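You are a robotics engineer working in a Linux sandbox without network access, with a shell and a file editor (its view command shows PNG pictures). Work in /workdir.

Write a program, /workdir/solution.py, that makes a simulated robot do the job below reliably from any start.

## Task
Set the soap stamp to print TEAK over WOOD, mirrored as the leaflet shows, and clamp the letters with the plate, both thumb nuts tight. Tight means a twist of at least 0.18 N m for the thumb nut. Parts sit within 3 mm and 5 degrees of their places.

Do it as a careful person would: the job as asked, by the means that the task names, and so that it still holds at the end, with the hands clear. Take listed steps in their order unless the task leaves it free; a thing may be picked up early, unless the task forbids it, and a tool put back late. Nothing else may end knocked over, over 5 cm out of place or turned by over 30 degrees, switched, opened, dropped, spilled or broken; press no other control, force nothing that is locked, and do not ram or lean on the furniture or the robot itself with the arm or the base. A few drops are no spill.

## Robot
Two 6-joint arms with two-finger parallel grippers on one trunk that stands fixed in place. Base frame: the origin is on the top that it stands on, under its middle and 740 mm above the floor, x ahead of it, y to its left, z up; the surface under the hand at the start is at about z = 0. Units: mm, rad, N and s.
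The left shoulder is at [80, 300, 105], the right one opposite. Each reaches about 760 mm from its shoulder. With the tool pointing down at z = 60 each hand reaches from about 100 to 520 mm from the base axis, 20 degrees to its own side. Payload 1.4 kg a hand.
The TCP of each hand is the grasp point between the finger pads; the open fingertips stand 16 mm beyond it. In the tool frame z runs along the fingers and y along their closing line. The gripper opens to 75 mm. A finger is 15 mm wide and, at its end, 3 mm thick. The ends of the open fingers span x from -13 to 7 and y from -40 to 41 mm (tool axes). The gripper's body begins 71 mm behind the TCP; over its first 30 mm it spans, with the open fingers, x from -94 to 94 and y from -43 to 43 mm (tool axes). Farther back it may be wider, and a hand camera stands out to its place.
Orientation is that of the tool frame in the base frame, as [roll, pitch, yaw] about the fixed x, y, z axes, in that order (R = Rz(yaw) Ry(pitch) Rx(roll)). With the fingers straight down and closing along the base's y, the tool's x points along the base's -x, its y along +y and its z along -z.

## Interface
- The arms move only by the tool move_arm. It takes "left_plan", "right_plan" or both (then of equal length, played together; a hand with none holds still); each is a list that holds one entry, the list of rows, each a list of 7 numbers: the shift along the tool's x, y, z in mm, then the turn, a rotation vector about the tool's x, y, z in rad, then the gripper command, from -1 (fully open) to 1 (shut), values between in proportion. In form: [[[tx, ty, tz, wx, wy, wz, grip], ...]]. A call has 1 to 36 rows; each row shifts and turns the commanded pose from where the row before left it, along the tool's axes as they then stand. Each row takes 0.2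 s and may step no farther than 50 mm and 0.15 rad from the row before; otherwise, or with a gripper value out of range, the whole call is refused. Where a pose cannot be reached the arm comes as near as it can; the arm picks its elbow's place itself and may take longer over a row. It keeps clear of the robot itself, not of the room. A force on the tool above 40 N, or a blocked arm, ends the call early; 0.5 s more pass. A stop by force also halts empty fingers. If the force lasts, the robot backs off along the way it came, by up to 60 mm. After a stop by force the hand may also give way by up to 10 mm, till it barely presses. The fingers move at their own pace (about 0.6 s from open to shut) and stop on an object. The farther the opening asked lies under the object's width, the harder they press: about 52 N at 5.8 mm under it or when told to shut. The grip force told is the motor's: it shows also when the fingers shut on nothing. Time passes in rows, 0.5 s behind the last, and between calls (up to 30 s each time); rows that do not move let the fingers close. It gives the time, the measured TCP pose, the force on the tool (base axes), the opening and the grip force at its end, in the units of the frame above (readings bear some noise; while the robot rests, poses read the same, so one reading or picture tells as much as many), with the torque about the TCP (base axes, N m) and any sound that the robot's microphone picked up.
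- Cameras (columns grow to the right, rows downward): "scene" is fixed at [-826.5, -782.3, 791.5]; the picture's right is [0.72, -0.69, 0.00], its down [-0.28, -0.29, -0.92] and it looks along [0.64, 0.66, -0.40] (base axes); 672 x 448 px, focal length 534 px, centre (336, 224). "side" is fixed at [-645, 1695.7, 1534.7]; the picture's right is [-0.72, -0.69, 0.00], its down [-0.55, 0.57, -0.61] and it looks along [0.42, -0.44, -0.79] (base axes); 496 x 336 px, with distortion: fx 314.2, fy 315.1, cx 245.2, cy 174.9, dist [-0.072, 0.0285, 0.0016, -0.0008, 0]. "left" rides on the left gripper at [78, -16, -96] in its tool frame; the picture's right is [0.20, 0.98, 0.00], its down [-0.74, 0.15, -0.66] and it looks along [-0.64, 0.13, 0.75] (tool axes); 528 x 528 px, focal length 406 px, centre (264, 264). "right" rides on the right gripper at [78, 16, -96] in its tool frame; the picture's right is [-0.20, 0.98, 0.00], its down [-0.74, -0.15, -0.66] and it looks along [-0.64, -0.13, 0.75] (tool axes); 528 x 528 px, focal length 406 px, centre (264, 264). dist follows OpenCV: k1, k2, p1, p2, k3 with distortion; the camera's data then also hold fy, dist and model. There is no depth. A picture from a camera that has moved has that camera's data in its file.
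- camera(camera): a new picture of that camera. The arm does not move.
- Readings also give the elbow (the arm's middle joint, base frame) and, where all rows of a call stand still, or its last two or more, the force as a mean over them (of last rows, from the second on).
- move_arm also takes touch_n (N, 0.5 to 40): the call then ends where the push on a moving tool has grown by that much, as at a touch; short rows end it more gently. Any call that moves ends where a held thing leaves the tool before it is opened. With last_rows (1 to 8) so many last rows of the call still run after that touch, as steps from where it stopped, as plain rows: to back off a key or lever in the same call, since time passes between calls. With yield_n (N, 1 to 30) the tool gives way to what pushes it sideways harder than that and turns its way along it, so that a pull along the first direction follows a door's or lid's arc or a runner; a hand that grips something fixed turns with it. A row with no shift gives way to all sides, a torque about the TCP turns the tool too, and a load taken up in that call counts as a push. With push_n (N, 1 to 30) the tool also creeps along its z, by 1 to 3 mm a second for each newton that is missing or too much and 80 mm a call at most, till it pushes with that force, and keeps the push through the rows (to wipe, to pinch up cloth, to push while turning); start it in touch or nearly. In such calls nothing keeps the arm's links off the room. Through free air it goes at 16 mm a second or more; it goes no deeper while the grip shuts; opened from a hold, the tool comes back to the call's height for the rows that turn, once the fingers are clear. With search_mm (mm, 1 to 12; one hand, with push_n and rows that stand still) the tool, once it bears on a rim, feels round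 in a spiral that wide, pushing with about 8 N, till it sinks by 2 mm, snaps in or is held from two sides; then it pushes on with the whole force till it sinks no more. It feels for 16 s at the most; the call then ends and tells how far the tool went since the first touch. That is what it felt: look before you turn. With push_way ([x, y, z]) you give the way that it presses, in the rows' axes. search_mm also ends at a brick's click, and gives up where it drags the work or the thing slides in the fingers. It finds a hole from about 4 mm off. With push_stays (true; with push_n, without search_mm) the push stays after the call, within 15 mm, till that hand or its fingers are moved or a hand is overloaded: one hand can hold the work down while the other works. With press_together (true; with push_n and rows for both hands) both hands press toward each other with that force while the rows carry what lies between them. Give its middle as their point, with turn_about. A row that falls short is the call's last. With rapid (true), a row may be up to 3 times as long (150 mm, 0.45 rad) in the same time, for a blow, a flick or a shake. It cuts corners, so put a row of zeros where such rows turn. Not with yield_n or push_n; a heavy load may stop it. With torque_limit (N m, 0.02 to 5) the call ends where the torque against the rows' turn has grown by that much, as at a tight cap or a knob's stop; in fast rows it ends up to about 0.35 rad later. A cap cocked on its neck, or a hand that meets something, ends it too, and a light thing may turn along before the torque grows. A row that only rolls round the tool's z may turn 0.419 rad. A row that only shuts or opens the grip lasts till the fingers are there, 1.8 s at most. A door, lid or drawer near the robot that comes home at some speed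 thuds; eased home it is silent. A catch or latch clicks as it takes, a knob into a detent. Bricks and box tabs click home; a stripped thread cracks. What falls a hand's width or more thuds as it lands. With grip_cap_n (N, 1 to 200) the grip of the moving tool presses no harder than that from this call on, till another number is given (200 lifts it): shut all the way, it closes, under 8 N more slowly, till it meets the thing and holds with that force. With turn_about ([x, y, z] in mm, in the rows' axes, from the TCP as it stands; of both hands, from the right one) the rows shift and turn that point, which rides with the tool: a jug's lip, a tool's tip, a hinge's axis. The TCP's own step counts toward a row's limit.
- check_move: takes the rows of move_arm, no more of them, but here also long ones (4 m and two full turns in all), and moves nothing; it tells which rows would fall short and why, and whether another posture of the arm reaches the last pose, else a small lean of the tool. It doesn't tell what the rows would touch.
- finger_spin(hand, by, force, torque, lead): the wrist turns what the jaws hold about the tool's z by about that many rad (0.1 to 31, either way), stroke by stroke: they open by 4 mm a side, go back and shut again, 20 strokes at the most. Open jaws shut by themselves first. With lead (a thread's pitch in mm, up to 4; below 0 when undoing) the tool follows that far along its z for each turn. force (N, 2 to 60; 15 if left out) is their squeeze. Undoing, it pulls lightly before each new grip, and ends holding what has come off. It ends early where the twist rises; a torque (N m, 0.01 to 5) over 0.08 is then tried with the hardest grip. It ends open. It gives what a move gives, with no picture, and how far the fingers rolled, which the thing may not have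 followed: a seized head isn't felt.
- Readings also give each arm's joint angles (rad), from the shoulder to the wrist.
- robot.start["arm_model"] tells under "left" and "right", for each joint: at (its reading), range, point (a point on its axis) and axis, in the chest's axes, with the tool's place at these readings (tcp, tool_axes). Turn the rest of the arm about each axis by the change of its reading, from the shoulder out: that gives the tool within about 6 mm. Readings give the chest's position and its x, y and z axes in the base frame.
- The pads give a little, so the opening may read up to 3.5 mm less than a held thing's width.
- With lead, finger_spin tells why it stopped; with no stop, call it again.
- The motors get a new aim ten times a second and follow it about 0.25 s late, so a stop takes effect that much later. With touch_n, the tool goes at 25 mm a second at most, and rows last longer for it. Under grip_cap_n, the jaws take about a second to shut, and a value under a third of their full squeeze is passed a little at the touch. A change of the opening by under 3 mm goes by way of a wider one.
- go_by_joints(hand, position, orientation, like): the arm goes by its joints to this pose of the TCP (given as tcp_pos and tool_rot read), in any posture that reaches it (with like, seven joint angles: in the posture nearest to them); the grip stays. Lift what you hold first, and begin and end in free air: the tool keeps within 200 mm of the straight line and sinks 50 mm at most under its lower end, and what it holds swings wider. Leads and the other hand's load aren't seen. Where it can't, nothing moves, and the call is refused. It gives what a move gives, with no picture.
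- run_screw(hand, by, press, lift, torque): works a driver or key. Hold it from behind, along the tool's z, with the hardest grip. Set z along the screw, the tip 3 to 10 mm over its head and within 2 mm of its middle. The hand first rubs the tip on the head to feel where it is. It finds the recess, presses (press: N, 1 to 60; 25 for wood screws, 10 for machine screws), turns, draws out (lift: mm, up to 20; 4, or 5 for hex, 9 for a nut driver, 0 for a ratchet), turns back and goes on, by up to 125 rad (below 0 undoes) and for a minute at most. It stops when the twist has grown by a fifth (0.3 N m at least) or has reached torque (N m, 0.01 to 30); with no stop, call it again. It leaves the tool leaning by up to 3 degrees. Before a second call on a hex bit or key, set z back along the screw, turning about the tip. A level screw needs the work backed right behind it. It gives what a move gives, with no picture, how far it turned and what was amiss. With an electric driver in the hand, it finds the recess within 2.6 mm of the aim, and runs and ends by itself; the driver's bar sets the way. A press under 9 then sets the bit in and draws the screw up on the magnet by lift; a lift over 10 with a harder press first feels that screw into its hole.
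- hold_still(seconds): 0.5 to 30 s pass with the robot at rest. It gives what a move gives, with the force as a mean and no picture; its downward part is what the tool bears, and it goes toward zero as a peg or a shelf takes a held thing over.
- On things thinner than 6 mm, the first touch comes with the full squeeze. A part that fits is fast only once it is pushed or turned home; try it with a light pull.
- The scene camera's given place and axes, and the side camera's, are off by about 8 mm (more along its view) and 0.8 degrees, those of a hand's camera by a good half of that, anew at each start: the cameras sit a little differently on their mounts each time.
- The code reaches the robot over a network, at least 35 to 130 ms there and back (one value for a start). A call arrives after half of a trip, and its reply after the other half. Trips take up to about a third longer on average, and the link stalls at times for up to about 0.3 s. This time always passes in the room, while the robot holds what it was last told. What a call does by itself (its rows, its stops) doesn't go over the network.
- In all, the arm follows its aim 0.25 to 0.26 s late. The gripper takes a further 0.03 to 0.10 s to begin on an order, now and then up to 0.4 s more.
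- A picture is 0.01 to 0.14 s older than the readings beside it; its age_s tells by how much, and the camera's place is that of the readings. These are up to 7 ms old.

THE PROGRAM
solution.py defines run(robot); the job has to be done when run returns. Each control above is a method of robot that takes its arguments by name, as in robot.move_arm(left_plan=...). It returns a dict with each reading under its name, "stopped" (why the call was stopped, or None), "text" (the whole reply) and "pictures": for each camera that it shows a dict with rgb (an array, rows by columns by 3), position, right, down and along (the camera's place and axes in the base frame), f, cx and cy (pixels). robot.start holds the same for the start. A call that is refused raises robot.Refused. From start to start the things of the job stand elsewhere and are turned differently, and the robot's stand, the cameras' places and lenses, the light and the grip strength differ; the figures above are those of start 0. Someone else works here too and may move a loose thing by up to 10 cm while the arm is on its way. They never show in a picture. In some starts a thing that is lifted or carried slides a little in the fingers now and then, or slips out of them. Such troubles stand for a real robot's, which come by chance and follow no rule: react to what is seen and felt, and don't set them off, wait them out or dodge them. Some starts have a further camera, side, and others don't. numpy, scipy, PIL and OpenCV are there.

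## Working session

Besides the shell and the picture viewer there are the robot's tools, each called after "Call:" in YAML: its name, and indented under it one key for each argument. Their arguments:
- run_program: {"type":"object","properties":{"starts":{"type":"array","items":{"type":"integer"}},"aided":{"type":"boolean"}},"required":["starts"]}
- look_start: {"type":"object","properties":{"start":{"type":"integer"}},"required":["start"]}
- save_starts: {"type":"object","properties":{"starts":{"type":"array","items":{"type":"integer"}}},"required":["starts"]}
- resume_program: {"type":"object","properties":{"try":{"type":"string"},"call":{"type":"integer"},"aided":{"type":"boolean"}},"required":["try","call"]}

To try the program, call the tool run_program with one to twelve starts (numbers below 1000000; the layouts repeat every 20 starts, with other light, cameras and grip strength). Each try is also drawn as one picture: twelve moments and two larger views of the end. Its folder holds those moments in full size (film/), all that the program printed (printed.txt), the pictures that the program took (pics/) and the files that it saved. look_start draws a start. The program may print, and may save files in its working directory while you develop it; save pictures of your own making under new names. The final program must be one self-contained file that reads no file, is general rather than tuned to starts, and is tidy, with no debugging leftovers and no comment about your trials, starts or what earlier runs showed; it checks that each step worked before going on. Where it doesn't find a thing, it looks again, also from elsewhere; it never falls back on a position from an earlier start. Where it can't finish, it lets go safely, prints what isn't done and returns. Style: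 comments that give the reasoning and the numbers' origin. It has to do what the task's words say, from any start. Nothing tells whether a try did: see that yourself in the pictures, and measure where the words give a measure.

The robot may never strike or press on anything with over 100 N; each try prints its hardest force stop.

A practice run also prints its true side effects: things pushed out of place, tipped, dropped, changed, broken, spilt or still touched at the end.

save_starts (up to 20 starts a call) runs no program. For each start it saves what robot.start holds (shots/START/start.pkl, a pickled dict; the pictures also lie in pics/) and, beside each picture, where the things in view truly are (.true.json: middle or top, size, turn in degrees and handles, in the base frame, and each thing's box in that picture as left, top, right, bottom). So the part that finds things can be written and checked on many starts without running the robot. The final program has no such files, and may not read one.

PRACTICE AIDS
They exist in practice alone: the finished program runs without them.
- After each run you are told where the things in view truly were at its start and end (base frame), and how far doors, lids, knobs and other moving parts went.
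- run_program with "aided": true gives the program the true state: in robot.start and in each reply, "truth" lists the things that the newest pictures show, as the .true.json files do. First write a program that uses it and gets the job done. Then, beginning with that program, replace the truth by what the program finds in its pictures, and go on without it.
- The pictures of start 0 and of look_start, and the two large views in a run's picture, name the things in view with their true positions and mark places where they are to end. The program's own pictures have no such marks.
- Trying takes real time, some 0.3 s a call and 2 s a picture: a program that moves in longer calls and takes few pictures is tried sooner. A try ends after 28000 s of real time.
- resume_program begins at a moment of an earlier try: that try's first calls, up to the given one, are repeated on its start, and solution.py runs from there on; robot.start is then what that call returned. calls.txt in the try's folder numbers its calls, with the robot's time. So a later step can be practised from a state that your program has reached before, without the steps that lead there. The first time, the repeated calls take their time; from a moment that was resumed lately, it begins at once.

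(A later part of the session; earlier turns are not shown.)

```bash
cd /workdir; cat src/g_arm.py src/i_job.py
```

```text
# ----------------------------------------------------------------------------------------------
# An arm
# ----------------------------------------------------------------------------------------------

TRAVEL_HEIGHT = 72.0        # for the lowest point in the hand: the set letters reach up to 53 mm
PAD = np.array([-1.5, 0.0, 11.0])       # middle of the part of the pads that grips, in the tool's frame
SAFE_MARGIN = 0.035         # rad from a joint's limit; the commanded pose is known to about 0.01


# Where an arm truly is differs from its readings by offsets of the six joints, a nudge of the tool
# and a nudge of the whole arm. Gravity bends the shoulder down and tips the trunk a little.
USUAL_ERRORS = np.r_[0, 0.015, 0, 0, 0, 0, 1.3, 0, -1.5, 0, 0, 0, 0, 0, 0, 0, -0.014, 0]
ERROR_SPREADS = np.r_[[0.025] * 6, [0.8] * 3, [0.003] * 3, 5, 3, 2, 0.005, 0.01, 0.015]


class Setback(Exception):
    """A step went wrong, but can be begun anew."""


class Arm:
    """Poses are true ones, as well as the calibration knows them, unless they are called readings."""

    def __init__(self, robot, side, bench):
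        self.robot, self.side, self.bench = robot, side, bench
        self.errors = USUAL_ERRORS
        self.hand, self.white = inverse(MOUNT[side]), np.ones(3)
        self.order = -1.0                   # the gripper's command
        self.held, self.grip = None, None   # the thing in the hand, and the tool's pose in its frame
        self.first_grip = None              # that pose as the fingers closed
        self.take_readings(robot.start)
        self.aim = self.reading             # the reading that the present command should give
        self.astray = False                 # whether the last move ended far from its aim
        self.open_shot = None               # any picture with the fingers open

    def take_readings(self, reply):
        position, angles = reply[self.side + "_tcp_pos"], reply[self.side + "_tool_rot"]
        self.reading = pose(position, Rotation.from_euler("xyz", angles).as_matrix())
        self.width = reply[self.side + "_width"]
        self.force, self.torque = np.array(reply[self.side + "_ft_force"]), np.array(reply[self.side + "_torque"])

    def tool_at(self, joints, errors=None):
        errors = self.errors if errors is None else errors
        return nudged(nudged(np.eye(4), errors[12:]) @ forward(self.side, joints + errors[:6]), errors[6:12])

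    def joints_for(self, tools):
        of_tool, of_arm = (inverse(nudged(np.eye(4), nudge)) for nudge in (self.errors[6:12], self.errors[12:]))
        return backward(self.side, of_arm @ tools @ of_tool) - self.errors[:6]

    @property
    def joints(self):
        return backward(self.side, self.reading)

    @property
    def tool(self):
        return self.tool_at(self.joints)

    @property
    def load(self):
        """The frame of the thing in the hand."""
        return self.tool @ inverse(self.grip)

    @property
    def dropped(self):
        return self.held is not None and self.width < 6

    def closed_on(self, width):
        """The pads give: the opening may read up to 3.5 mm less than the width."""
        return -4.5 < self.width - width < 2

    @property
    def slid(self):
        """Whether the thing has moved so far in the fingers that it has to be taken anew."""
        return (norm(apply(self.grip, PAD) - apply(self.first_grip, PAD)) > 5.5
                or norm(difference(self.grip, self.first_grip)[3:]) > 14 * DEG)

    def margin(self, tools):
        joints = self.joints_for(tools)
        return np.minimum(joints - LOWEST, HIGHEST - joints).min(-1)

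    def keeps_off_robot(self, tools):
        """Whether the forearm stays clear of the mast, and the hand of the other arm."""
        other = BASE[self.side][:2] * (1, -1)
        wrists = tools[..., :3, 3] - tools[..., :3, :3] @ WRIST_TO_TCP
        room = np.minimum(*(np.linalg.norm(place[..., :2] - other, axis=-1) for place in (wrists, tools[..., :3, 3])))
        return (room > 220) & (self.joints_for(tools)[..., 0] < 80 * DEG)

    def outline(self, opening=None):
        """The points of the hand and of what it holds, in the tool's frame."""
        points = hand_points(self.width if opening is None else opening)
        if self.held is None:
            return points
        load = apply(inverse(self.grip), np.vstack([self.held.shape.corners, self.held.shape.edges[::5, :3]]))
        return np.vstack([points, np.c_[load, np.zeros(len(load))]])

    # Pictures

    def shoot(self):
        shot = Shot(self.robot.camera(camera=self.side)["pictures"][self.side], self.side, self.width, self.white)
        self.reading = shot.reading @ inverse(MOUNT[self.side])
        self.place_camera(shot)
        return shot

    def place_camera(self, shot):
        shot.hand = self.hand
        shot.joints = backward(self.side, shot.reading @ inverse(MOUNT[self.side]))
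        shot.camera = self.tool_at(shot.joints) @ inverse(self.hand)

    # Moves

    def send(self, rows, pressing=False, **options):
        """Plays rows, 36 to a call. Returns the last reply; its "stopped" tells of an early end."""
        for start in range(0, len(rows), 36):
            part = [[float(value) for value in row] for row in rows[start:start + 36]]
            try:
                reply = self.robot.move_arm(**{self.side + "_plan": [part]}, **options)
            except self.robot.Refused as refusal:
                raise Setback(refusal) from refusal
            self.take_readings(reply)
            way = [self.aim]
            for row in part:
                way += [nudged(way[-1], np.array(row[:6]) * share) for share in np.linspace(0, 1, 9)[1:]]
            if reply["stopped"]:    # the command stays on the rows' line, as far as the tool got
                self.aim = min(way, key=lambda there: norm(difference(there, self.reading) * (1, 1, 1, 300, 300, 300)))
                break
            self.aim = way[-1]
        # The soft joints come to rest about 1 mm off at random, and more with a load. So the aim
        # is drawn only part of the way to where they rest, unless the arm has found its own way.
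        lag = difference(self.aim, self.reading)
        dbg("lag", self, lag, reply)  #DBG
        self.astray = norm(lag[:3]) > 14 or norm(lag[3:]) > 0.07
        self.aim = nudged(self.aim, lag * (1 if self.astray else 0 if pressing else 0.4))
        return reply

    def rows_through(self, readings, pace):
        """Rows from the commanded pose through these poses, slower at both ends. Pace is in mm a row."""
        poses = [self.aim, *readings]
        steps = [difference(a, b) for a, b in zip(poses, poses[1:])]
        lengths = np.r_[0, np.cumsum([max(norm(s[:3]), 300 * norm(s[3:]), 1e-6) for s in steps])]
        marks = [0.0]
        while marks[-1] < lengths[-1]:
            marks.append(marks[-1] + min(pace, 6 + 0.7 * marks[-1], 4 + 0.45 * (lengths[-1] - marks[-1])))
        rows, here = [], self.aim
        for mark in np.array(marks[1:]) * lengths[-1] / marks[-1]:
            i = min(np.searchsorted(lengths, mark, side="right"), len(steps)) - 1
            there = nudged(poses[i], steps[i] * (mark - lengths[i]) / (lengths[i + 1] - lengths[i]))
            rows.append([*difference(here, there), self.order])
            here = there
        return rows

    def glide(self, *tools, pace=12.0, **options):
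        """A short move in straight lines. Returns whether it ended at a limit of the torque."""
        if self.margin(np.array(tools)).min() < 0:
            raise Setback("that pose is out of reach")
        rows = self.rows_through([forward(self.side, self.joints_for(tool)) for tool in tools], pace)
        stopped = self.send(rows + [[0] * 6 + [self.order]], **options)["stopped"]
        if stopped and ("torque_limit" not in options or self.dropped):
            raise Setback(stopped)
        return bool(stopped)

    def lift(self, height):
        points = np.zeros((1, 4))
        way = self.raised(self.joints, points, self.tool[2, 3] + height)
        self.send(self.rows_through([forward(self.side, joints) for joints in way[1:]], 12) + [[0] * 6 + [self.order]])
        if self.dropped:
            raise Setback("it has slipped out of the fingers")

    def relax(self):
        """Takes the command back to where the tool is, so that it presses on nothing."""
        self.glide(self.tool, pace=4, pressing=True)

    def order_opening(self, opening):
        """The fingers go to that opening during the next move."""
        self.order = float(np.clip(1 - opening / (FULL_OPENING / 2), -1, 1))

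    def set_opening(self, opening):
        self.order_opening(opening)
        self.send([[0] * 6 + [self.order]], pressing=True)

    def raised(self, joints, points, height=TRAVEL_HEIGHT):
        """Joint angles step by step up to that height: straight up, or else from the shoulder."""
        way = [joints]
        while len(way) < 40:
            tool = self.tool_at(way[-1])
            lacking = height - clearance(placed(tool, points))
            if lacking < 1:
                break
            higher = shifted(tool, min(lacking, 8) * Z)
            way.append(self.joints_for(higher) if self.margin(higher) > SAFE_MARGIN else way[-1] - (0, 0.015, 0, 0, 0, 0))
        return way

    def route(self, goal, opening=None):
        """Joint angles up, over and down to the goal that keep off all known things, or None."""
        points, room = self.outline(opening), self.bench.obstacles(self.held)
        # Within a few millimetres sideways there is no need to go up first.
        height = TRAVEL_HEIGHT if norm((goal - self.tool)[:2, 3]) > 45 or norm(difference(self.tool, goal)[3:]) > 0.3 else 0
        up, down = self.raised(self.joints, points, height), self.raised(self.joints_for(goal), points, height)[::-1]

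        def room_at(joints):
            return room(placed(self.tool_at(joints), points))

        def drawn_in(joints, radius):
            middle = backward(self.side, pose(BASE[self.side] + (radius, 0, 50), DOWN))
            return np.r_[joints[0], middle[1:5], joints[5]]

        if any(room_at(joints) < min(1.0, room_at(end) - 1) for way, end in ((up, up[0]), (down, down[-1])) for joints in way):
            return None
        needed = min(10, room_at(up[-1]) - 1, room_at(down[0]) - 1)
        detours = [[]] + [[drawn_in(joints, radius) for joints in ends] for radius in (300, 230, 150)
                          for ends in ([down[0]], [up[-1]], [up[-1], down[0]])]
        for detour in detours:
            corners, over = [up[-1], *detour, down[0]], []
            for a, b in zip(corners, corners[1:]):
                over += [self.raised(joints, points, height)[-1]
                         for joints in np.linspace(a, b, 2 + int(np.abs(b - a).max() / 0.05))[1:]]
            if all(room_at(joints) > needed for joints in over):
                return up[1:] + over + down[1:]
        return None

    def travel(self, goal, opening=None):
        way = self.route(goal, opening) if self.margin(goal) > 0 else None
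        if way is None:
            raise Setback("there is no free way")
        rows = self.rows_through([forward(self.side, joints) for joints in way], 42.0 if self.held is None else 30.0)
        reply = self.send(rows + [[0] * 6 + [self.order]] * 2)
        if reply["stopped"] or self.astray:
            raise Setback(reply["stopped"] or "the arm does not get there")

    def facing(self, azimuth, radius, height):
        """Fingers down, by the readings, at a place round the arm's base. The azimuth counts inwards."""
        swing = turn(HANDED[self.side] * azimuth * DEG * Z)
        reading = pose(BASE[self.side] * (1, 1, 0) + swing @ (radius, 0, height), swing @ DOWN)
        return self.tool_at(backward(self.side, reading))

    def park(self):
        """Out of the other arm's way, and clear of the work and of the wall."""
        room, points = self.bench.obstacles(), hand_points(FULL_OPENING)
        goal = max((self.facing(azimuth, 170, 160) for azimuth in (-40, -20, 0)),
                   key=lambda tool: min(10, room(placed(tool, points))))
        if norm(self.tool[:3, 3] - goal[:3, 3]) > 40:
            self.travel(goal)
# ----------------------------------------------------------------------------------------------
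# Getting to know the bench, and taking and carrying things
# ----------------------------------------------------------------------------------------------

class Failure(Exception):
    """The job can't be finished."""


class Worker:
    """Both arms with their cameras: what every step of the job has in common."""

    def __init__(self, robot):
        self.robot, self.bench = robot, Bench()
        self.arms = [Arm(robot, side, self.bench) for side in ("right", "left")]
        self.holder_views = []      # arm, joint readings and fit of each calibration picture
        self.search_poses = []

    def go(self, arm, tool):
        for other in self.arms:
            if other is not arm:
                other.park()
        arm.travel(tool)

    # Calibration

    def survey(self):
        """Looks round from near the arms' bases, as the leaflet and the wall may stand anywhere farther out."""
        shots = []
        for arm in self.arms:
            own = [arm.shoot()]
            for place in ((25, 240, 160), (50, 240, 160), (75, 240, 160), (65, 130, 140), (35, 130, 140), (5, 130, 140)):
                arm.travel(arm.facing(*place))
                own.append(arm.shoot())
            arm.hand, arm.open_shot = fit_fingers(own).frame, own[0]
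            for shot in own:
                arm.place_camera(shot)
            # The fingers are of a neutral dark grey.
            fingers = cv2.erode(own[0].finger_mask(), np.ones((9, 9), np.uint8)) > 0
            arm.white = np.median([shot.raw[fingers].mean(0) for shot in own], axis=0)
            for shot in own:
                shot.balance(arm.white)
            shots += [(arm, shot) for shot in own]
        score, holder = search_flat([shot for _, shot in shots], HOLDER, HOLDER_TOP, (350, 0), 350)[0]
        if score < 0.4:
            raise Failure("the holder is not to be seen")
        # The stamp faces the one who sets it.
        self.bench.set_holder(holder if holder[:2, 1] @ holder[:2, 3] > 0 else holder @ pose(rotation=turn(np.pi * Z)))
        for arm in self.arms[::-1]:
            shots += [(arm, shot) for shot in self.view_holder(arm)]
        self.bench.things.append(Thing(PLATE, self.bench.on_rests))
        self.bench.search_anew()
        for arm, shot in shots:
            arm.place_camera(shot)
            self.bench.take_in(shot, shot.open_view())
        dbg("survey", self)  #DBG

    def view_holder(self, arm):
        """Calibrates an arm on pictures of the holder from five unlike poses."""
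        shots, poses, good = [], [], 0
        while good < 5 and len(poses) < 12:
            if self.face(self.bench.holder[:3, 3], poses, (15, 45), arms=[arm]) is None:
< truncated lines 302-327 >
            holder = lying_flat(*values[-3:-1], HOLDER_TOP, values[-1])
            errors = dict(zip(self.arms, values[:-3].reshape(2, -1)))
            return np.concatenate([(values[:-3] - usual) / spreads] + [
                root @ difference(fit.frame, arm.hand @ inverse(arm.tool_at(joints, errors[arm])) @ holder)
                for root, (arm, joints, fit) in zip(roots, self.holder_views)])

        start = np.r_[self.arms[0].errors, self.arms[1].errors, self.bench.holder[:2, 3], yaw_of(self.bench.holder)]
        values = least_squares(misses, start, loss="soft_l1", f_scale=2, x_scale=np.r_[spreads, 10, 10, 0.04], max_nfev=25).x
        for arm, errors in zip(self.arms, values[:-3].reshape(2, -1)):
            arm.errors = errors
        self.bench.set_holder(lying_flat(*values[-3:-1], HOLDER_TOP, values[-1]))
        dbg("calib", self, misses(values))  #DBG

    # Looking

    def look(self, arm, target=None):
        """Takes a picture and brings the bench up to date. Returns whether it shows the target."""
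        shot = arm.shoot()
        return self.bench.take_in(shot, self.view_past_load(arm, shot), target)

    @staticmethod
    def view_past_load(arm, shot):
        if arm.held is None:
            return shot.open_view()
        return shot.open_view([(shot.hand @ inverse(arm.grip), arm.held.shape)], 13)

    def face(self, point, earlier, slants, arms=None, **wishes):
        """Brings an open hand's camera before a point, and returns that arm, if any gets there.

        The pose is unlike the earlier ones, and is added to them.
        """
        for _ in range(3):
            arm, tool = choose_view(arms or self.arms, self.bench, point, earlier, slants, **wishes)
            if arm is None:
                break
            earlier.append(tool)
            try:
                self.go(arm, tool)
            except Setback:
                continue
            if arm.width < FULL_OPENING - 5:
                arm.set_opening(FULL_OPENING)
            return arm
        earlier.append(np.eye(4))
        return None

    def look_at(self, thing):
        """Its face tells which part it is; how it lies is better seen from above."""
        normal = Z if thing.looks else unit(thing.frame[:3, 2] + 0.3 * Z)
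        arm = self.face(thing.middle, thing.looks, (20, 32), normal=normal)
        return arm is not None and self.look(arm, thing)

    def search_further(self):
        """Looks at the nearest part of the bench that has not been searched. Returns whether there is any."""
        bench = self.bench
        cells, wanted = bench.cells[bench.wanting > 0], bench.wanting.copy()
        if len(cells):
            point = cells[np.linalg.norm(cells - bench.last_loss, axis=1).argmin()]
            arm = self.face(point, self.search_poses, (20, 45), searching=True)
            # A part is at least as large as a cell, and the next search covers what this one skips.
            near = np.linalg.norm(bench.cells - point, axis=1) < (35 if arm else 70)
            if arm is not None:
                self.look(arm)
            bench.wanting -= near & (bench.wanting == wanted)
        return len(cells) > 0

    def seek(self, shape, letter=None):
        """A loose thing of that shape and letter. Reads doubtful letters, then searches the bench."""
        for _ in range(2):
            while True:
                things = self.bench.loose(shape)
                fitting = [thing for thing in things if thing.known and thing.letter == letter]
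                if fitting:
                    # One that has fallen on the holder is in the way there.
                    return max(fitting, key=lambda thing: (self.bench.ground_at(thing.middle) > BOARD_TOP,
                                                           -len(thing.bad_grips), thing.upright, thing.worth))
                doubtful = sorted((thing for thing in things if not thing.known), reverse=True,
                                  key=lambda thing: (thing.letter == letter, -len(thing.looks), thing.worth))
                unread = [thing for thing in doubtful if len(thing.looks) < 2 + thing.upright]
                # A lying block is stood up to be read; one that seems to bear another letter only at the last.
                lying = [thing for thing in doubtful if not thing.upright and thing.worth > 0.0015]
                likely = [thing for thing in lying if thing.letter == letter or thing.lead < 2 * SURE]
                if unread:
                    self.look_at(unread[0])
                elif likely:
                    return likely[0]
                elif not self.search_further():
                    break
            if lying:
                return lying[0]
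            self.bench.search_anew(self.bench.last_loss)
        raise Failure("the next part is not to be found")

    # Taking and setting down

    def plan_for(self, thing, goal):
        plan = Planner(self.arms, self.bench, thing, goal).choose_grip()
        dbg("plan", thing, plan)  #DBG
        if plan is None:
            self.look_at(thing)
            raise Setback("no hand can take it")
        return plan

    def take(self, thing, plan, letter=None):
        """Closes in on a thing, looking anew at each stage since it may be moved meanwhile, and takes it."""
        arm, grip, opening = plan.arm, plan.grip @ plan.approach.skew, plan.approach.opening
        planned = thing.frame
        # Drawn back along its fingers, the hand has the thing in view however it is tilted.
        room, points = self.bench.obstacles(), hand_points(FULL_OPENING)
        lookouts = [planned @ grip @ pose(-back * Z) for back in (65, 50, 35)]
        lookouts = [tool for tool in lookouts if arm.margin(tool) > SAFE_MARGIN and crowding(room, points, tool, []) < 1]
        try:
            self.go(arm, (lookouts + [planned @ grip @ pose(-STRAIGHT * Z)])[0])
        except Setback:
            thing.bad_grips.append((arm.side, planned @ grip))
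            raise
        for stage in range(4):
            if not self.look(arm, thing):
                thing.worth = 0.0
                if thing in self.bench.things:
                    thing.bad_grips.append((arm.side, planned @ grip))
                    if not self.look_at(thing) and len(thing.bad_grips) > 2 and thing in self.bench.things:
                        self.bench.things.remove(thing)
                raise Setback("it is not where it was")
            if thing.shape is BLOCK and not thing.upright and planned[:3, 0] @ thing.frame[:3, 0] < 0:
                # Its letter now reads the other way round, which is all the same for standing it up.
                half = spun(pose(), np.pi)
                planned, grip, plan = planned @ half, half @ grip, plan._replace(grip=half @ plan.grip)
            change = difference(planned, thing.frame)
            dbg("take", thing, change)  #DBG
            if norm(change[:3]) > 25 or norm(change[3:]) > 0.3 or thing.known and thing.letter != letter:
                raise Setback("it lies otherwise than it seemed to")
            ready = drawn_back(thing.frame @ grip)
            if stage and norm(difference(arm.tool, ready)[:3]) < 5:
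                break
            arm.order_opening(opening)
            arm.travel(ready, opening)
        if self.bench.obstacles(thing)(placed(self.bench.settled(thing) @ grip, hand_points(opening))) < plan.approach.room - 1.2:
            raise Setback("there is no room for the fingers")
        self.grasp(thing, plan)

    def grasp(self, thing, plan):
        """Grips and lifts a thing before which the hand stands ready."""
        arm, goal = plan.arm, thing.frame @ plan.grip @ plan.approach.skew
        arm.glide(goal @ pose(-12 * Z), goal, pace=5)
        miss = difference(arm.tool, goal)
        if norm(miss[:3]) < 4:
            arm.set_opening(0)
        dbg("grip", arm, miss)  #DBG
        if not arm.closed_on(GRIPS[thing.shape].width):
            thing.bad_grips.append((arm.side, goal))
            self.let_go(arm, plan.approach.opening + 4)
            raise Setback("the fingers did not close on it")
        arm.held = thing
        arm.grip = arm.first_grip = plan.grip @ inverse(goal) @ arm.tool
        self.bench.things.remove(thing)
        arm.lift(12)
        self.check_hold(arm, arm.shoot())

    def measure_hold(self, arm, shot, loose=1):
        """Measures how the thing lies in the fingers, where it may slide by about loose mm. Returns whether it is seen."""
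        shape = arm.held.shape
        guess = shot.hand @ inverse(arm.grip)
        # Its like would be taken for a part of it, and the letters stand out of the plate's windows.
        view = shot.open_view([(shot.seen_from_here(thing.frame), thing.shape)
                               for thing in self.bench.things if thing.shape in (shape, BLOCK)])
        if shape is not PLATE:
            view |= shot.open_view() & (cv2.erode(shot.cover([(guess, shape)], 1), np.ones((7, 7), np.uint8)) > 0)
        # The pads fix it along their closing line and against turning about any other line.
        to_tool = np.kron(np.eye(2), arm.grip[:3, :3].T)
        trust = to_tool.T @ weights(1.5 * loose, 1.0, 1.0 * loose, 0.02, 0.03 * loose, 0.02) @ to_tool
        # It may have stayed put, moved a little, or slipped down. A fit for the one ends on other edges
        # if the other is true, so all are tried. The farther it has moved, the better it has to match.
        best, best_score = None, 0
        for slip, reach, restarts in ((0, 2, 0), (0, 8, 3), (5, 8, 3)):
            start = shot.seen_from_here(shifted(shot.camera @ guess, -slip * Z))
            fit = fit_shape(shot, shape, start, trust, reach * loose, view, restarts * loose)
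            strayed, moved = (norm(apply(frame, shape.middle) - apply(fit.frame, shape.middle)) for frame in (start, guess))
            score = fit.share - 0.04 * strayed / loose - 0.015 * slip
            credible = fit.matched > 50 or (fit.share > 0.4 if moved < 2.5 else fit.share > 0.6 and fit.matched > 18)
            dbg("fit", "hold%d%d" % (slip, reach), shot, shape, fit, guess) if not credible else None  #DBG
            if credible and score > best_score:
                best, best_score = fit, score
            if best_score > 0.85:
                break
        if best is not None:
            dbg("fit", "hold", shot, shape, best, guess)  #DBG
            arm.grip = inverse(best.frame) @ shot.hand
        return best is not None

    def check_hold(self, arm, shot, strictly=False):
        """Strictly, it is not enough that the fingers feel the thing."""
        if arm.dropped:
            raise Setback("it has slipped out of the fingers")
        if not (self.measure_hold(arm, shot) or self.measure_hold(arm, shot, 5)) and strictly:
            raise Setback("it is not seen in the fingers")

    def let_go(self, arm, opening):
        """Opens the fingers where they are and draws them back."""
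        if arm.held is not None:
            arm.held.frame, arm.held.worth = arm.load, 0.002
            self.bench.things.append(arm.held)
            arm.held = None
        arm.set_opening(opening)
        back = drawn_back(arm.tool)
        arm.glide(back if arm.margin(back) > 0 else shifted(arm.tool, 10 * Z))

    def set_down(self, arm, goal):
        """Sets what the hand holds on a free spot, chosen with the next grip in mind."""
        thing, opening = arm.held, GRIPS[arm.held.shape].opening
        for _ in range(4):
            tool = Planner(self.arms, self.bench, thing, goal).choose_spot([(arm, arm.grip, 0.0)])[2]
            if tool is None:
                break
            grip, spot = arm.grip, tool @ inverse(arm.grip)
            ground = apply(spot, thing.shape.corners)[:, 2].min()
            thing.bad_spots.append(spot[:3, 3])
            self.go(arm, shifted(tool, 15 * Z))
            shot = arm.shoot()
            self.check_hold(arm, shot)
            self.bench.take_in(shot, self.view_past_load(arm, shot))
            tool = shifted(tool, (ground - apply(tool @ inverse(arm.grip), thing.shape.corners)[:, 2].min()) * Z)
            free = crowding(self.bench.obstacles(), arm.outline(opening), shifted(tool, 4 * Z), [], 0)
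            if norm(difference(grip, arm.grip)[3:]) < 0.1 and np.isfinite(free):
                # The arm gives about 0.6 mm for each newton, so it needs no stop on the force.
                arm.glide(shifted(tool, 8 * Z), shifted(tool, -4 * Z), pace=3, pressing=True)
                dbg("down", arm, tool)  #DBG
                arm.glide(shifted(arm.tool, -0.5 * Z), pace=4, pressing=True)
                self.let_go(arm, opening + 4)
                # From an edge it drops onto a face.
                standing = lying_flat(*thing.frame[:2, 3], ground, yaw_of(thing.frame))
                thing.frame = standing if thing.frame[2, 2] > 0.5 else thing.shape.levelled(thing.frame)
                thing.looks, thing.bad_grips, thing.bad_spots = [], [], []
                return
        raise Setback("there is no free spot to set a part down")

    def fetch(self, shape, goal, letter=None):
        """Returns an arm that holds such a thing in a grip that can bring it to the goal."""
        for _ in range(5):
            thing = self.seek(shape, letter)
            plan = self.plan_for(thing, goal)
            self.take(thing, plan, letter)
            if plan.direct and thing.known:
                return plan.arm
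            self.set_down(plan.arm, goal)
        raise Setback("it does not come to lie well in the hand")

    def persist(self, step, goal, *arguments):
        """Tries a step till it works. After a setback the hands are emptied, so that it can begin anew."""
        for _ in range(12):
            try:
                for arm in self.arms:
                    self.empty(arm, goal)
                return step(goal, *arguments)
            except Setback as setback:
                trouble = setback
                dbg("note", "SETBACK", setback)  #DBG
        raise Failure(trouble)

    def empty(self, arm, goal):
        if arm.dropped:
            arm.held = None
            self.bench.search_anew(arm.tool[:3, 3])
        if arm.held is not None:
            self.set_down(arm, goal)

    def withdraw(self):
        """Lets go of anything still held, low over what is under it, and brings the hands clear."""
        for arm in self.arms:
            with contextlib.suppress(Setback):
                if arm.held is not None and not arm.dropped:
                    lowest = apply(arm.load, arm.held.shape.corners)[:, 2].min()
                    lower = shifted(arm.tool, (self.bench.ground_at(arm.tool[:3, 3]) - lowest - 2) * Z)
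                    arm.send(arm.rows_through([forward(arm.side, arm.joints_for(lower))], 5), touch_n=6)
                    self.let_go(arm, arm.width + 12)
            try:
                arm.park()
            except Setback:
                arm.held = None
                arm.lift(60)
```

```bash
cd /workdir; cat src/h_plan.py
```

```text
# ----------------------------------------------------------------------------------------------
# Choosing grips, places to change the grip, and points of view
# ----------------------------------------------------------------------------------------------

STRAIGHT = 18.0         # mm that the hand comes straight along its fingers

# How the hand comes to a grip: turned off it by a skew, how wide open, and with what room to spare.
Approach = collections.namedtuple("Approach", "skew opening room")
# How a thing is to be taken; direct tells whether that grip can bring it to its goal.
Plan = collections.namedtuple("Plan", "arm grip approach direct")


class Grips:
    """The ways to hold a shape: poses of the tool in its frame, and how much each is disliked."""

    def __init__(self, shape, width, yaws, pitches, places):
        """The places are those of the pads' middle, as (aside, height); the first is the best."""
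        self.shape, self.width, self.opening = shape, width, width + 13
        self.points = hand_points(self.opening)
        pitches = sorted({sign * pitch for sign in (-1, 1) for pitch in pitches})
        choices = list(itertools.product(yaws, pitches, places))
        self.places_each = len(places)
        self.dislike = np.array([abs(pitch) / 40 + np.abs(np.subtract(place, places[0])) @ (0.1, 0.2)
                                 for _, pitch, place in choices])
        self.poses = np.array([lying_flat(0, 0, height, yaw * DEG) @ pose(aside * X, turn(pitch * DEG * Y) @ DOWN)
                               @ pose(-PAD) for yaw, pitch, (aside, height) in choices])
        if shape is BLOCK:
            self.poses = np.array([shifted(grip, min(self.too_near_foot(grip), 6) * Z) for grip in self.poses])
            self.dislike[[self.too_near_foot(grip) > 3 for grip in self.poses]] = np.inf
        self.standing = np.array([self.can_stand(grip) for grip in self.poses])
        # Where there is no room otherwise, the fingers come less wide, or askew, as a small part turns
        # into line when they close; at the last, their tips may brush the ground.
        skews = sorted(itertools.product((0, -15, 15, -25, 25, -34, 34), [0], (0, -22, 22)), key=norm)[1:] if width < 40 else []
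        self.approaches = [Approach(pose(), self.opening, 1.2), Approach(pose(), width + 7, 1.2)]
        self.approaches += [Approach(turn_about(PAD, np.array(skew) * DEG), width + 16, 1.2) for skew in skews]
        self.approaches += [Approach(pose(), width + 8, room) for room in (-1, -2.5)]

    def too_near_foot(self, grip):
        """Across its foot a block is wider than its body, so there the fingers are to keep 7.5 mm off the foot."""
        x, _, z = apply(grip, self.points[:, :3]).T
        gap = np.hypot(np.maximum(np.abs(x) - BODY / 2, 0), np.maximum(z - FOOT_TOP, 0)).min()
        return max(7.5 - gap, 0) * abs(grip[1, 1])

    def over_spot(self, grip, up=Z):
        """The tool's pose, over a spot, that lets the part come to rest with this side up.

        Tilted by over 40 degrees the hand's body would meet the ground. So the part may be let go
        on an edge, leaning by up to 0.7 of the angle at which it would topple the other way.
        """
        shape, rest = self.shape, self.shape.resting(up)
        axis = unit(np.cross((rest @ grip)[:3, 2], -Z))
        sole = np.split(shape.solids[0], 2)[0] - shape.middle
        toppling = np.arctan2((sole @ np.cross(axis, Z)).max(), -sole[0, 2]) if up[2] > 0.9 else 24 * DEG
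        lean = np.clip(np.arccos(np.clip(-grip[:3, 2] @ up, -1, 1)) - 38 * DEG, 0, 0.7 * toppling)
        return shape.grounded(pose(rotation=turn(axis * lean)) @ rest) @ grip

    def can_stand(self, grip):
        return grip[2, 2] < 0.2 and clearance(placed(self.over_spot(grip), self.points)) > 1.2


# The tips go 12 mm down a block, 9 mm down a nut's wheel, across two of its flats, and 2.5 mm past
# the plate's underside, unless it lies on the board.
GRIPS = {BLOCK: Grips(BLOCK, BODY, range(0, 360, 90), (0, 8, 16, 24, 34, 44, 50, 56, 62, 72, 84, 96, 110, 125, 140),
                      [(aside, 25) for aside in (0, -3, 3, -5.5, 5.5)] + [(aside, 17) for aside in (0, -4, 4)]),
         NUT: Grips(NUT, NUT_WIDTH, range(15, 360, 30), (0, 8, 16, 28, 40, 52, 66, 78, 90, 110, 140, 150),
                    [(1.5, 12), (0, 6)]),
         PLATE: Grips(PLATE, PLATE_SIZE[1], (0, 180), (0, 8, 16), [(0, 2.5), (-8, 2.5), (8, 2.5), (0, 6.5)])}


def strain(arm, tools, ways):
    """Cost of coming near the joints' limits at these poses, or on the way in; infinite beyond them.

    Each of the ways makes the poses on the way from the poses at its end.
    """
    margin = np.min([arm.margin(tools)] + [arm.margin(way(tools)) for way in ways], axis=0)
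    return np.where((margin > SAFE_MARGIN) & arm.keeps_off_robot(tools), 8 * np.maximum(0.2 - margin, 0), np.inf)


def drawn_back(tools):
    return tools @ pose(-STRAIGHT * Z)


def moved_by(offset):
    return lambda tools: pose(offset) @ tools


def crowding(room, points, tool, ways, needed=1.2):
    """Cost of the hand's coming near other things at this pose or on the way in."""
    least = np.inf
    for there in [tool] + [way(tool) for way in ways]:
        least = min(least, room(placed(there, points)))
        if least < needed:
            return np.inf
    return 0.4 * max(0, 5 - least)


def turning_range(arm, tools, axis):
    """How far the wrist gets round an upright axis from these poses, and 9 mm lower: back, and clockwise."""
    step, ends = 2.5 * DEG, []
    for way in (-1, 1):
        turns = np.array([turn_about(axis, -way * i * step * Z) for i in range(1, 96)])
        free = np.isfinite(strain(arm, turns @ tools[..., None, :, :], [moved_by(-9 * Z)]))
        ends.append(way * step * np.cumprod(free, -1).sum(-1))
    return ends


class Goal:
    """Where a part is to end: frames that are as good as one another, and the way in to them."""

    def __init__(self, frames, ways, width, opening, steepest, dislike=lambda arm, tools: 0):
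        self.frames, self.ways, self.opening, self.steepest = frames, ways, opening, steepest
        self.points = np.vstack([hand_points(width), hand_points(opening)])     # holding it, and letting go
        self.dislike = dislike      # any further cost of an arm's poses there

    def costs(self, arm, room, grips):
        """For each of these grips, the cost of the best frame and which one that is."""
        tools = np.array(self.frames)[:, None] @ grips
        costs = strain(arm, tools, self.ways) + np.where(-grips[:, 2, 2] > np.cos(self.steepest), 0, np.inf)
        costs[np.isfinite(costs)] += self.dislike(arm, tools[np.isfinite(costs)])
        best = costs.argmin(0)
        costs = costs.min(0)
        for i in np.flatnonzero(np.isfinite(costs)):
            costs[i] += crowding(room, self.points, tools[best[i], i], self.ways)
        return costs, best


class Planner:
    """Plans one carry of a thing: to its goal, or to a spot from which that is nearer."""

    CHANGE = 3.0        # the cost of setting a thing down and taking it anew

    def __init__(self, arms, bench, thing, goal):
        self.arms, self.bench, self.thing, self.goal = arms, bench, thing, goal
        self.grips, self.room = GRIPS[thing.shape], bench.obstacles(thing)
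        self.finals = {arm: goal.costs(arm, self.room, self.grips.poses)[0] + self.grips.dislike for arm in arms}

    def pick_costs(self, arm, approach):
        frame = self.bench.settled(self.thing)
        tools, points = frame @ self.grips.poses @ approach.skew, hand_points(approach.opening)
        if self.thing.in_place:     # the closing fingers are not to catch its neighbours
            points = np.vstack([points, hand_points(self.grips.width + 3)])
        costs = strain(arm, tools, [drawn_back]) + 0.5 * (1 + tools[:, 2, 2]) + np.where(tools[:, 2, 2] < -0.5, 0, np.inf)
        for i in np.flatnonzero(np.isfinite(costs)):
            costs[i] += crowding(self.room, points, tools[i], [drawn_back], approach.room)
        for side, bad in self.thing.bad_grips:
            alike = np.einsum("nij,ij->n", tools[:, :3, :3], bad[:3, :3]) > 2.9
            costs += 2.5 * alike * (side == arm.side and norm(bad[:3, 3] - frame[:3, 3]) < 50)
        # The more often it has failed, the more the choice is left to chance, so that it differs.
        failures = len(self.thing.bad_grips)
        return costs + np.random.default_rng(failures).uniform(0, 0.6 * failures, len(costs))

    def choose_grip(self):
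        """A plan, or None where no hand can take the thing."""
        for approach in self.grips.approaches:
            picks = {arm: self.pick_costs(arm, approach) for arm in self.arms}
            arm = min(self.arms, key=lambda one: (picks[one] + self.finals[one]).min())
            totals = picks[arm] + self.finals[arm]
            if totals.min() > self.CHANGE:
                holds = [hold for one in self.arms for hold in self.holds(one, picks[one] + self.grips.dislike, 30)]
                cost, hold, _ = self.choose_spot(holds)
                if cost + self.CHANGE < totals.min():
                    return Plan(*hold[:2], approach, False)
            if np.isfinite(totals.min()):
                return Plan(arm, self.grips.poses[totals.argmin()], approach, True)
        return None

    def holds(self, arm, costs, count):
        """So many holds of least cost, as (arm, grip, cost), each with another turn of the tool."""
        best = costs.reshape(-1, self.grips.places_each).argmin(1) + np.arange(0, len(costs), self.grips.places_each)
        return [(arm, self.grips.poses[i], costs[i]) for i in sorted(best, key=costs.item)[:count] if costs[i] < np.inf]

    @staticmethod
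    def onward(frames, holds):
        """For a thing at each of these frames, the cost of the best of these holds and the tool's pose in it."""
        if not holds:
            return np.full(len(frames), np.inf), frames
        costs = np.array([strain(arm, frames @ grip, [drawn_back]) + cost for arm, grip, cost in holds])
        return costs.min(0), frames @ np.array([grip for _, grip, _ in holds])[costs.argmin(0)]

    def choose_spot(self, holds):
        """The least cost of setting the thing down from one of these holds, that hold, and the tool's pose."""
        best, grips, spots = (np.inf, None, None), self.grips, self.bench.free_spots(self.thing)
        if not (holds and len(spots)):
            return best
        costs, next_tools = self.onward(spots, [hold for arm in self.arms for hold in self.holds(arm, self.finals[arm], 6)])
        # Where the goal can't be reached from a spot, a spot near one from which it can is the next best.
        good = np.unique(spots[np.isfinite(costs), :3, 3], axis=0)
        remote = np.linalg.norm(spots[:, None, :3, 3] - good, axis=-1).min(1, initial=900) / 50
        endings = [(grips.over_spot(hold[1]), hold, np.minimum(costs, 3 * self.CHANGE + remote), costs, next_tools)
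                   for hold in holds if grips.can_stand(hold[1])]
        if not (self.thing.upright and endings):
            # It may also be laid on its side, turned so that a slanting grip can stand it up.
            sides = [up for up in grips.shape.ups if abs(up[2]) < 0.3]
            nearest = [np.argmin(np.array(sides) @ grip[:3, 2]) for _, grip, _ in holds] if sides else []
            for i in set(nearest):
                lying = grips.shape.resting(sides[i])
                slanting = [0 if stands and clearance(placed(lying @ grip, grips.points)) > 2.5 else np.inf
                            for grip, stands in zip(grips.poses, grips.standing)] + grips.dislike
                costs, next_tools = self.onward(spots @ lying, [hold for arm in self.arms for hold in self.holds(arm, slanting, 4)])
                endings += [(grips.over_spot(hold[1], sides[i]), hold, costs + 5 * self.CHANGE + remote, costs, next_tools)
                            for hold, side in zip(holds, nearest) if side == i]
        detour = np.linalg.norm(spots[:, :3, 3] - self.goal.frames[0][:3, 3], axis=1) / 400
        ways = [drawn_back, moved_by(15 * Z)]
        totals = np.array([cost + strain(arm, spots @ over_spot, ways) + rest + detour
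                           for over_spot, (arm, _, cost), rest, _, _ in endings])
        # Crowding is slow to work out and only adds to the cost, so the cheapest are tried first.
        for flat in np.argsort(totals, axis=None)[:4000]:
            if totals.flat[flat] >= best[0]:
                break
            (over_spot, hold, _, costs, next_tools), i = endings[flat // len(spots)], flat % len(spots)
            total = totals.flat[flat] + crowding(self.room, grips.points, spots[i] @ over_spot, ways)
            if total + costs[i] < np.inf:
                total += crowding(self.room, grips.points, next_tools[i], [drawn_back])
            if total < best[0]:
                best = total, hold, spots[i] @ over_spot
        return best


# Poses of the tool that have the origin in view, a little under the fingertips in the picture.
VIEWS = {side: np.array([
    pose(rotation=turn(yaw * DEG * Z) @ turn(-tilt * DEG * Y) @ turn(lean * DEG * X) @ DOWN)
    @ pose(-MOUNT[side][:3, 3] - distance * np.array([-np.sin(24 * DEG), 0, np.cos(24 * DEG)]))
    for yaw in range(0, 360, 15) for tilt in (-30, -15, 0, 15, 30, 45) for lean in (-20, 0, 20)
    for distance in (200, 235, 280, 340)]) for side in HANDED}


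def choose_view(arms, bench, point, earlier, slants, normal=Z, searching=False):
    """An arm and a pose for a look at a point: close, unlike the earlier poses, and within a range
    of degrees from the normal. Seen from straight above, a flat face may mirror the lamp.

    In a search it is rather the pose that shows most of what has not been searched.
    """
    options = []
    for arm in arms:
        tools = pose(point) @ VIEWS[arm.side]
        cameras = tools @ inverse(arm.hand)
        rays = cameras[:, :3, 3] - point
        slant = np.degrees(np.arccos(np.clip(unit(rays) @ normal, -1, 1)))
        costs = (strain(arm, tools, []) + np.abs(slant - np.clip(slant, *slants)) / 8
                 + 0.25 * np.abs(arm.joints_for(tools) - arm.joints).max(1)
                 + np.where(tools[:, 2, 3] > TRAVEL_HEIGHT + 18, 0, np.inf))
        costs += -3 * newly_seen(arm, bench, cameras) if searching else np.linalg.norm(rays, axis=1) / 100
        for other in earlier:
            costs += 3 * np.exp(2.5 * (np.einsum("nij,ij->n", tools[:, :3, :3], other[:3, :3]) - 3)
                                - ((tools - other)[:, :3, 3] ** 2).sum(1) / 200 ** 2)
        options += [(costs[i], arm, tools[i]) for i in np.argsort(costs)[:150] if np.isfinite(costs[i])]
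    room, points = bench.obstacles(), hand_points(FULL_OPENING)
    for _, arm, tool in sorted(options, key=lambda option: option[0]):
        if (room(placed(tool, points)) > 15
                and not bench.behind_leaflet((tool @ inverse(arm.hand))[:3, 3], point)[0]):
            return arm, tool
    return None, None


def newly_seen(arm, bench, cameras):
    """For each pose of the camera, how many unsearched cells it shows, as a share of the most."""
    rays = cameras[:, None, :3, 3] - bench.cells[bench.wanting > 0]
    shot = arm.open_shot
    pixels = shot.project(np.eye(4), np.einsum("nci,nij->ncj", -rays, cameras[:, :3, :3]).reshape(-1, 3))
    shown = shot.look_up(shot.well_inside(shot.open_view()), pixels).reshape(rays.shape[:2])
    counts = (shown & plain_to_see(rays)).sum(1)
    return counts / max(counts.max(), 1)
```

```bash
cd /workdir; cat src/f_bench.py
```

```text
# ----------------------------------------------------------------------------------------------
# What is known to lie on the bench
# ----------------------------------------------------------------------------------------------

def plain_to_see(rays):
    """Whether a part would be found along these rays to the camera: it is near enough, not seen
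    too flat, and not from straight above, where it mirrors the lamp."""
    distance = np.linalg.norm(rays, axis=-1)
    return (distance < 370) & (np.cos(56 * DEG) * distance < rays[..., 2]) & (rays[..., 2] < np.cos(14 * DEG) * distance)


def hand_points(opening):
    """Points all over the hand (tool frame), each with the room that it needs in a fourth column.

    The room grows away from the fingertips, since the hand's tilt is only known to 2 degrees or so.
    """
    points = []
    sections = FINGER_SECTIONS[::-1]
    for z in (16, 13, 9, 5, 0, -6, -13, -21, -32, -45, -58):
        far, near, thick = (np.interp(z, sections[:, 0], sections[:, i]) for i in (1, 2, 3))
        points += [(x, sign * (opening / 2 + outwards), z, (16 - z) / 30) for sign in (-1, 1)
                   for x in np.linspace(far, near, 4 if z > -10 else 5) for outwards in (0, thick)]
    points += [(x, y, -71, 4) for x in np.linspace(-94, 94, 13) for y in np.linspace(-43, 43, 6)]
    points += [(x, y, z, 6) for x in (-94, -47, 0, 47, 98) for y in (-43, 0, 43) for z in (-101, -135)]
    points += [(*-WRIST_TO_TCP, 85)]        # the wrist, whose motor stands out
    return np.array(points)


def placed(tool, points):
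    return np.c_[apply(tool, points[:, :3]), points[:, 3]]


def clearance(points):
    """Room between such points and the table."""
    return (points[:, 2] - points[:, 3]).min()


class Thing:
    """A block, a nut or the plate."""

    def __init__(self, shape, frame):
        self.shape, self.frame, self.worth = shape, frame, 0.0
        self.votes = np.zeros((len(LETTERS), 4))        # for each letter at each quarter turn of the frame
        self.in_place = False       # put where it is to end
        self.looks = []             # poses of the tool from which it was looked at closely
        self.bad_grips = []         # arms and poses of the tool with which it could not be taken
        self.bad_spots = []         # places where it could not be set down

    @property
    def middle(self):
        return apply(self.frame, self.shape.middle)

    @property
    def upright(self):
        return self.frame[2, 2] > 0.97

    @property
    def letter(self):
        return LETTERS[self.votes.max(1).argmax()] if self.votes.any() else None

    @property
    def symmetric(self):
        return self.letter in ("O", "N", "I")

    @property
    def lead(self):
        """By how much its letter, this way round, leads all other readings."""
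        rivals = self.votes.copy()
        rivals[self.votes.max(1).argmax(), ::2 if self.symmetric else 4] = 0
        return self.votes.max() - rivals.max()

    @property
    def known(self):
        """A lying block shows its letter at such a slant that it may well be misread."""
        return self.shape is not BLOCK or self.upright and self.lead > SURE

    def absorb(self, sighting, newest_counts=False):
        """Takes over what a picture shows, where that is better than what was known."""
        count = {BLOCK: 4 if sighting.frame[2, 2] > 0.9 else 2, NUT: 12, PLATE: 2}[self.shape]
        twins = [spun(sighting.frame, 2 * np.pi * i / count) for i in range(count)]
        steps = int(np.argmin([norm(difference(self.frame, twin)[3:]) for twin in twins]))
        alike = norm(difference(self.frame, twins[steps])[3:]) < 0.5
        if newest_counts or sighting.worth > 0.9 * self.worth and (alike or sighting.merit > 0.6):
            self.frame, self.worth = twins[steps], sighting.worth
            self.votes *= alike
        elif not alike:
            return
        if self.shape is BLOCK:
            # Older votes fade, so that good views can overrule them.
            self.votes *= 1 - 0.1 * min(sighting.votes.max(), 2)
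            self.votes += np.roll(sighting.votes, -steps * 4 // count, 1)
            best = self.votes[self.votes.max(1).argmax()]
            quarter = int((best[:2] + best[2:] if self.symmetric else best).argmax())
            self.frame, self.votes = spun(self.frame, quarter * np.pi / 2), np.roll(self.votes, -quarter, 1)


class Bench:
    """The fixtures, placed by the holder's frame, and the loose things among them."""

    def __init__(self):
        self.holder, self.things = None, []
        # Boxes, as frame and half sizes, and how far they are padded. The robot refuses to bring a
        # hand within 70 mm of the axis of an arm's base.
        self.fixtures = [(pose(), (56, 56, 100), 0), (pose(-75 * X), (45, 35, 600), 0)]      # the mast
        self.fixtures += [(pose(base * (1, 1, 0)), (0, 0, 100), 76) for base in BASE.values()]
        # The places to search: all within the arms' reach.
        self.cells = np.array([(x, y, 20.0) for x in range(80, 720, 30) for y in range(-540, 541, 30)
                               if np.hypot(x - 60, abs(y) - 300) < 680])
        self.wanting = np.ones(len(self.cells), int)        # in how many more pictures each is to be seen
        self.last_loss = np.array([350.0, 0, 0])            # a search spreads from here

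    def search_anew(self, around=None):
        room = self.obstacles(fixtures_only=True)
        self.wanting = np.array([int(room(np.r_[cell + 20 * Z, 0][None]) > 8) for cell in self.cells])
        if around is not None:
            # What is lost mostly lies close by, but may be hidden or washed out in any one picture.
            self.last_loss = around
            self.wanting[np.linalg.norm((self.cells - around)[:, :2], axis=1) < 130] *= 2
        for thing in self.things:
            thing.looks = thing.looks[-1:]

    def set_holder(self, frame):
        self.holder = frame
        self.leaflet = frame @ pose((0, LEAFLET_Y, -HOLDER_TOP), turn(-LEAFLET_LEAN * X))
        length, depth, height = HOLDER_SIZE
        slope = LEAFLET_HEIGHT / np.cos(LEAFLET_LEAN)
        boxes = [((0, BOARD_Y, -HOLDER_TOP), (BOARD_SIZE[0] / 2, BOARD_SIZE[1] / 2, BOARD_TOP)),
                 (-height * Z, (length / 2, depth / 2, height)),
                 (-height * Z, (length / 2 + 12, 22, 7)), (-height * Z, (52, depth / 2 + 12, 7)),      # its stops
                 ((0, LEAFLET_Y + 100, -HOLDER_TOP), (LEAFLET_WIDTH / 2, 100, 4)),     # the leaflet's foot
                 ((0, LEAFLET_Y + 140, 0), (130, 60, 120)),                            # and its prop
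                 ((0, WALL_Y + 100, 0), (2000, 100, 2000))]
        for side in (-1, 1):
            boxes += [(side * STUD_X * X, (3, 3, STUD_TOP)), ((side * RESTS_X, RESTS_Y, -HOLDER_TOP), (6, 46, RESTS_TOP))]
        self.fixtures[4:] = [(frame @ pose(middle), half, 0) for middle, half in boxes]
        self.fixtures += [(self.leaflet @ pose((0, 4, slope / 2)), (LEAFLET_WIDTH / 2, 4, slope / 2), 6)]

    @property
    def on_rests(self):
        return self.holder @ pose((0, RESTS_Y, RESTS_TOP - HOLDER_TOP))

    def ground_at(self, point, thing=None):
        """Height of what a thing would rest on there."""
        for plate in self.all(PLATE):
            if plate is not thing and (np.abs(apply(inverse(plate.frame), point)[:2]) < PLATE.corners.max(0)[:2] - 4).all():
                return plate.frame[2, 3] + PLATE_SIZE[2]
        x, y, _ = apply(inverse(self.holder), point)
        if abs(x) < HOLDER_SIZE[0] / 2 - 4 and abs(y) < HOLDER_SIZE[1] / 2 - 4:
            return HOLDER_TOP
        return BOARD_TOP if self.inside_board(point) > 0 else 0.0

    def settled(self, thing, ray=-Z):
        """A loose thing's frame, brought to the ground along a ray if it was seen near it."""
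        gap = apply(thing.frame, thing.shape.corners)[:, 2].min() - self.ground_at(thing.middle, thing)
        return shifted(thing.frame, ray * gap / max(-ray[2], 0.5) * (abs(gap) < 6 and not thing.in_place))

    def inside_board(self, point):
        return (np.array(BOARD_SIZE) / 2 - np.abs(apply(inverse(self.holder), point)[:2] - (0, BOARD_Y))).min()

    def all(self, shape):
        return [thing for thing in self.things if thing.shape is shape]

    def loose(self, shape):
        return [thing for thing in self.all(shape) if not thing.in_place]

    def obstacles(self, ignoring=None, fixtures_only=False):
        """Returns a function that gives the least room left round points of four columns."""
        boxes = [(*box, False) for box in self.fixtures]
        for thing in self.things:
            if thing is not ignoring and not fixtures_only:
                solids = thing.shape.solids if thing.shape is BLOCK else [thing.shape.corners]
                frame = self.settled(thing)
                boxes += [(frame @ pose((solid.max(0) + solid.min(0)) / 2), np.ptp(solid, axis=0) / 2, 0.3, not thing.in_place)
                          for solid in solids]
        frames, halves, paddings, loose = (np.array(column, float) for column in zip(*boxes))
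        into = np.linalg.inv(frames)[:, :3]

        def room(points):
            middle = points[:, :3].mean(0)
            extent = np.linalg.norm(points[:, :3] - middle, axis=1).max() + points[:, 3].max() + 30
            near = (np.abs(into[..., :3] @ middle + into[..., 3]) - halves).max(1) - paddings < extent
            beyond = np.abs(into[near, :, :3] @ points[:, :3].T + into[near, :, 3:]) - halves[near, :, None]
            distance = np.linalg.norm(np.maximum(beyond, 0), axis=1) + np.minimum(beyond.max(1), 0) - paddings[near, None]
            # Under the hand's body a loose thing is out of the camera's sight, so it gets twice the room.
            distance -= loose[near, None] * np.minimum(points[:, 3], 5)
            return (np.minimum(distance.min(0, initial=np.inf), points[:, 2]) - points[:, 3]).min()

        return room

    def behind_leaflet(self, eye, points):
        eye, points = apply(inverse(self.leaflet), eye), apply(inverse(self.leaflet), np.atleast_2d(points))
        crossing = eye + (points - eye) * eye[1] / np.minimum(eye[1] - points[:, 1:2], -1e-6)
        return (points[:, 1] > -5) & (np.abs(crossing[:, 0]) < LEAFLET_WIDTH / 2 + 15)

    def take_in(self, shot, view, target=None):
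        """Brings the things up to date with a picture. Returns whether it shows the target."""
        shown = self.update(shot, view, BLOCK, target) + self.update(shot, view, NUT, target)
        if target in self.loose(PLATE) or not self.all(PLATE):
            shown += self.update_plate(shot, view)
        self.wanting -= (shot.look_up(shot.well_inside(view & (glare(shot.rgb) < 0.5)), shot.pixel_of(self.cells))
                         & ~self.behind_leaflet(shot.camera[:3, 3], self.cells)
                         & plain_to_see(shot.camera[:3, 3] - self.cells))
        return target in shown

    def update_plate(self, shot, view):
        view = view & (shot.cover([(shot.seen_from_here(thing.frame), BLOCK) for thing in self.all(BLOCK)], 3) == 0)
        sighting = find_plate(shot, view, [plate.frame for plate in self.all(PLATE)])
        if sighting is None:
            return []
        if not self.all(PLATE):
            self.things.append(Thing(PLATE, sighting.frame))
        self.all(PLATE)[0].absorb(sighting, True)
        return self.all(PLATE)

    def sightings(self, shot, view, shape, target):
        """The loose blocks, or nuts, in a picture, best first. The target is first sought where it was."""
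        eye, taken = shot.camera[:3, 3], [thing for thing in self.all(shape) if thing.in_place]
        expected = [sight(shot, shape, self.settled(target, unit(target.middle - eye)), view)] if target in self.loose(shape) else []
        expected = [sighting for sighting in expected if sighting.share > 0.55 and sighting.in_view > 0.5]
        taken += [sighting for sighting in expected if sighting.share > 0.75]
        rest = view & (shot.cover([(shot.seen_from_here(one.frame), shape) for one in taken], 13) == 0)
        others = [sighting for sighting in find_parts(shot, shape, rest, self.ground_at)
                  if not self.behind_leaflet(eye, sighting.middle)[0]
                  and all(norm(one.middle - sighting.middle) > 15 for one in taken)]
        for sighting in expected:
            rivals = [other for other in others if norm(other.middle - sighting.middle) < 15]
            if all(rival.share < sighting.share + 0.12 for rival in rivals):
                return [sighting] + sorted(set(others) - set(rivals), key=lambda other: -other.worth)
        return sorted(others, key=lambda other: -other.worth)

    def update(self, shot, view, shape, target):
        """Matches the blocks, or the nuts, in a picture to the known ones. Returns those that it shows well."""
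        unseen, shown = self.loose(shape), []
        for sighting in self.sightings(shot, view, shape, target):
            thing = min(unseen, key=lambda one: norm(one.middle - sighting.middle), default=None)
            # Errors of the camera's pose grow with the distance; so did those of the earlier sighting.
            if thing is None or norm(thing.middle - sighting.middle) > 14 + 0.04 * sighting.distance:
                crowded = any(norm(one.middle - sighting.middle) < 16 for one in self.all(shape))
                if sighting.merit < 0.6 or sighting.in_view < 0.6 or crowded:
                    continue
                thing = Thing(shape, sighting.frame)
                self.things.append(thing)
            else:
                unseen.remove(thing)
            shown += [thing] * (sighting.share > 0.55)
            thing.absorb(sighting, thing is target and thing in shown)
        self.forget_missing(shot, view, unseen)
        return shown

    def forget_missing(self, shot, view, things):
        """Drops things whose place is in plain view and shows nothing of their colour."""
        for thing in things:
            frame = shot.seen_from_here(thing.frame)
            place = view & (shot.paint(shot.blank(), frame, thing.shape.solids) > 0)
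            whole = shot.look_up(view, shot.project(frame, thing.shape.edges[:, :3])).mean() > 0.85
            if whole and place.any() and norm(frame[:3, 3]) < 340:
                if (evidence_of(shot, thing.shape.colour, view)[place] > -0.1).mean() < 0.1:
                    self.things.remove(thing)
                    if thing.known or thing.looks:
                        self.search_anew(thing.middle)

    def free_spots(self, thing):
        """Frames in which a thing can be set down: flat and empty, on the board or close beside it."""
        if thing.shape is PLATE:
            return np.array([self.on_rests, spun(self.on_rests, np.pi)])
        room = self.obstacles(thing)
        spots = [np.r_[cell[:2], self.ground_at(cell)] for cell in self.cells[self.cells[:, 0] < 480]
                 if abs(self.inside_board(cell)) > 24 and self.inside_board(cell) > -90
                 and all(norm((cell - bad)[:2]) > 45 for bad in thing.bad_spots)]
        ring = np.c_[np.vstack([(0, 0), polygon(0, 0, 16, 6), polygon(0, 0, 32, 14)]), np.full(21, 6), np.zeros(21)]
        return np.array([lying_flat(*spot, yaw * DEG) for spot in spots
                         if spot[2] <= BOARD_TOP and room(ring + np.r_[spot, 0]) > 2.5 for yaw in range(0, 360, 15)])
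```

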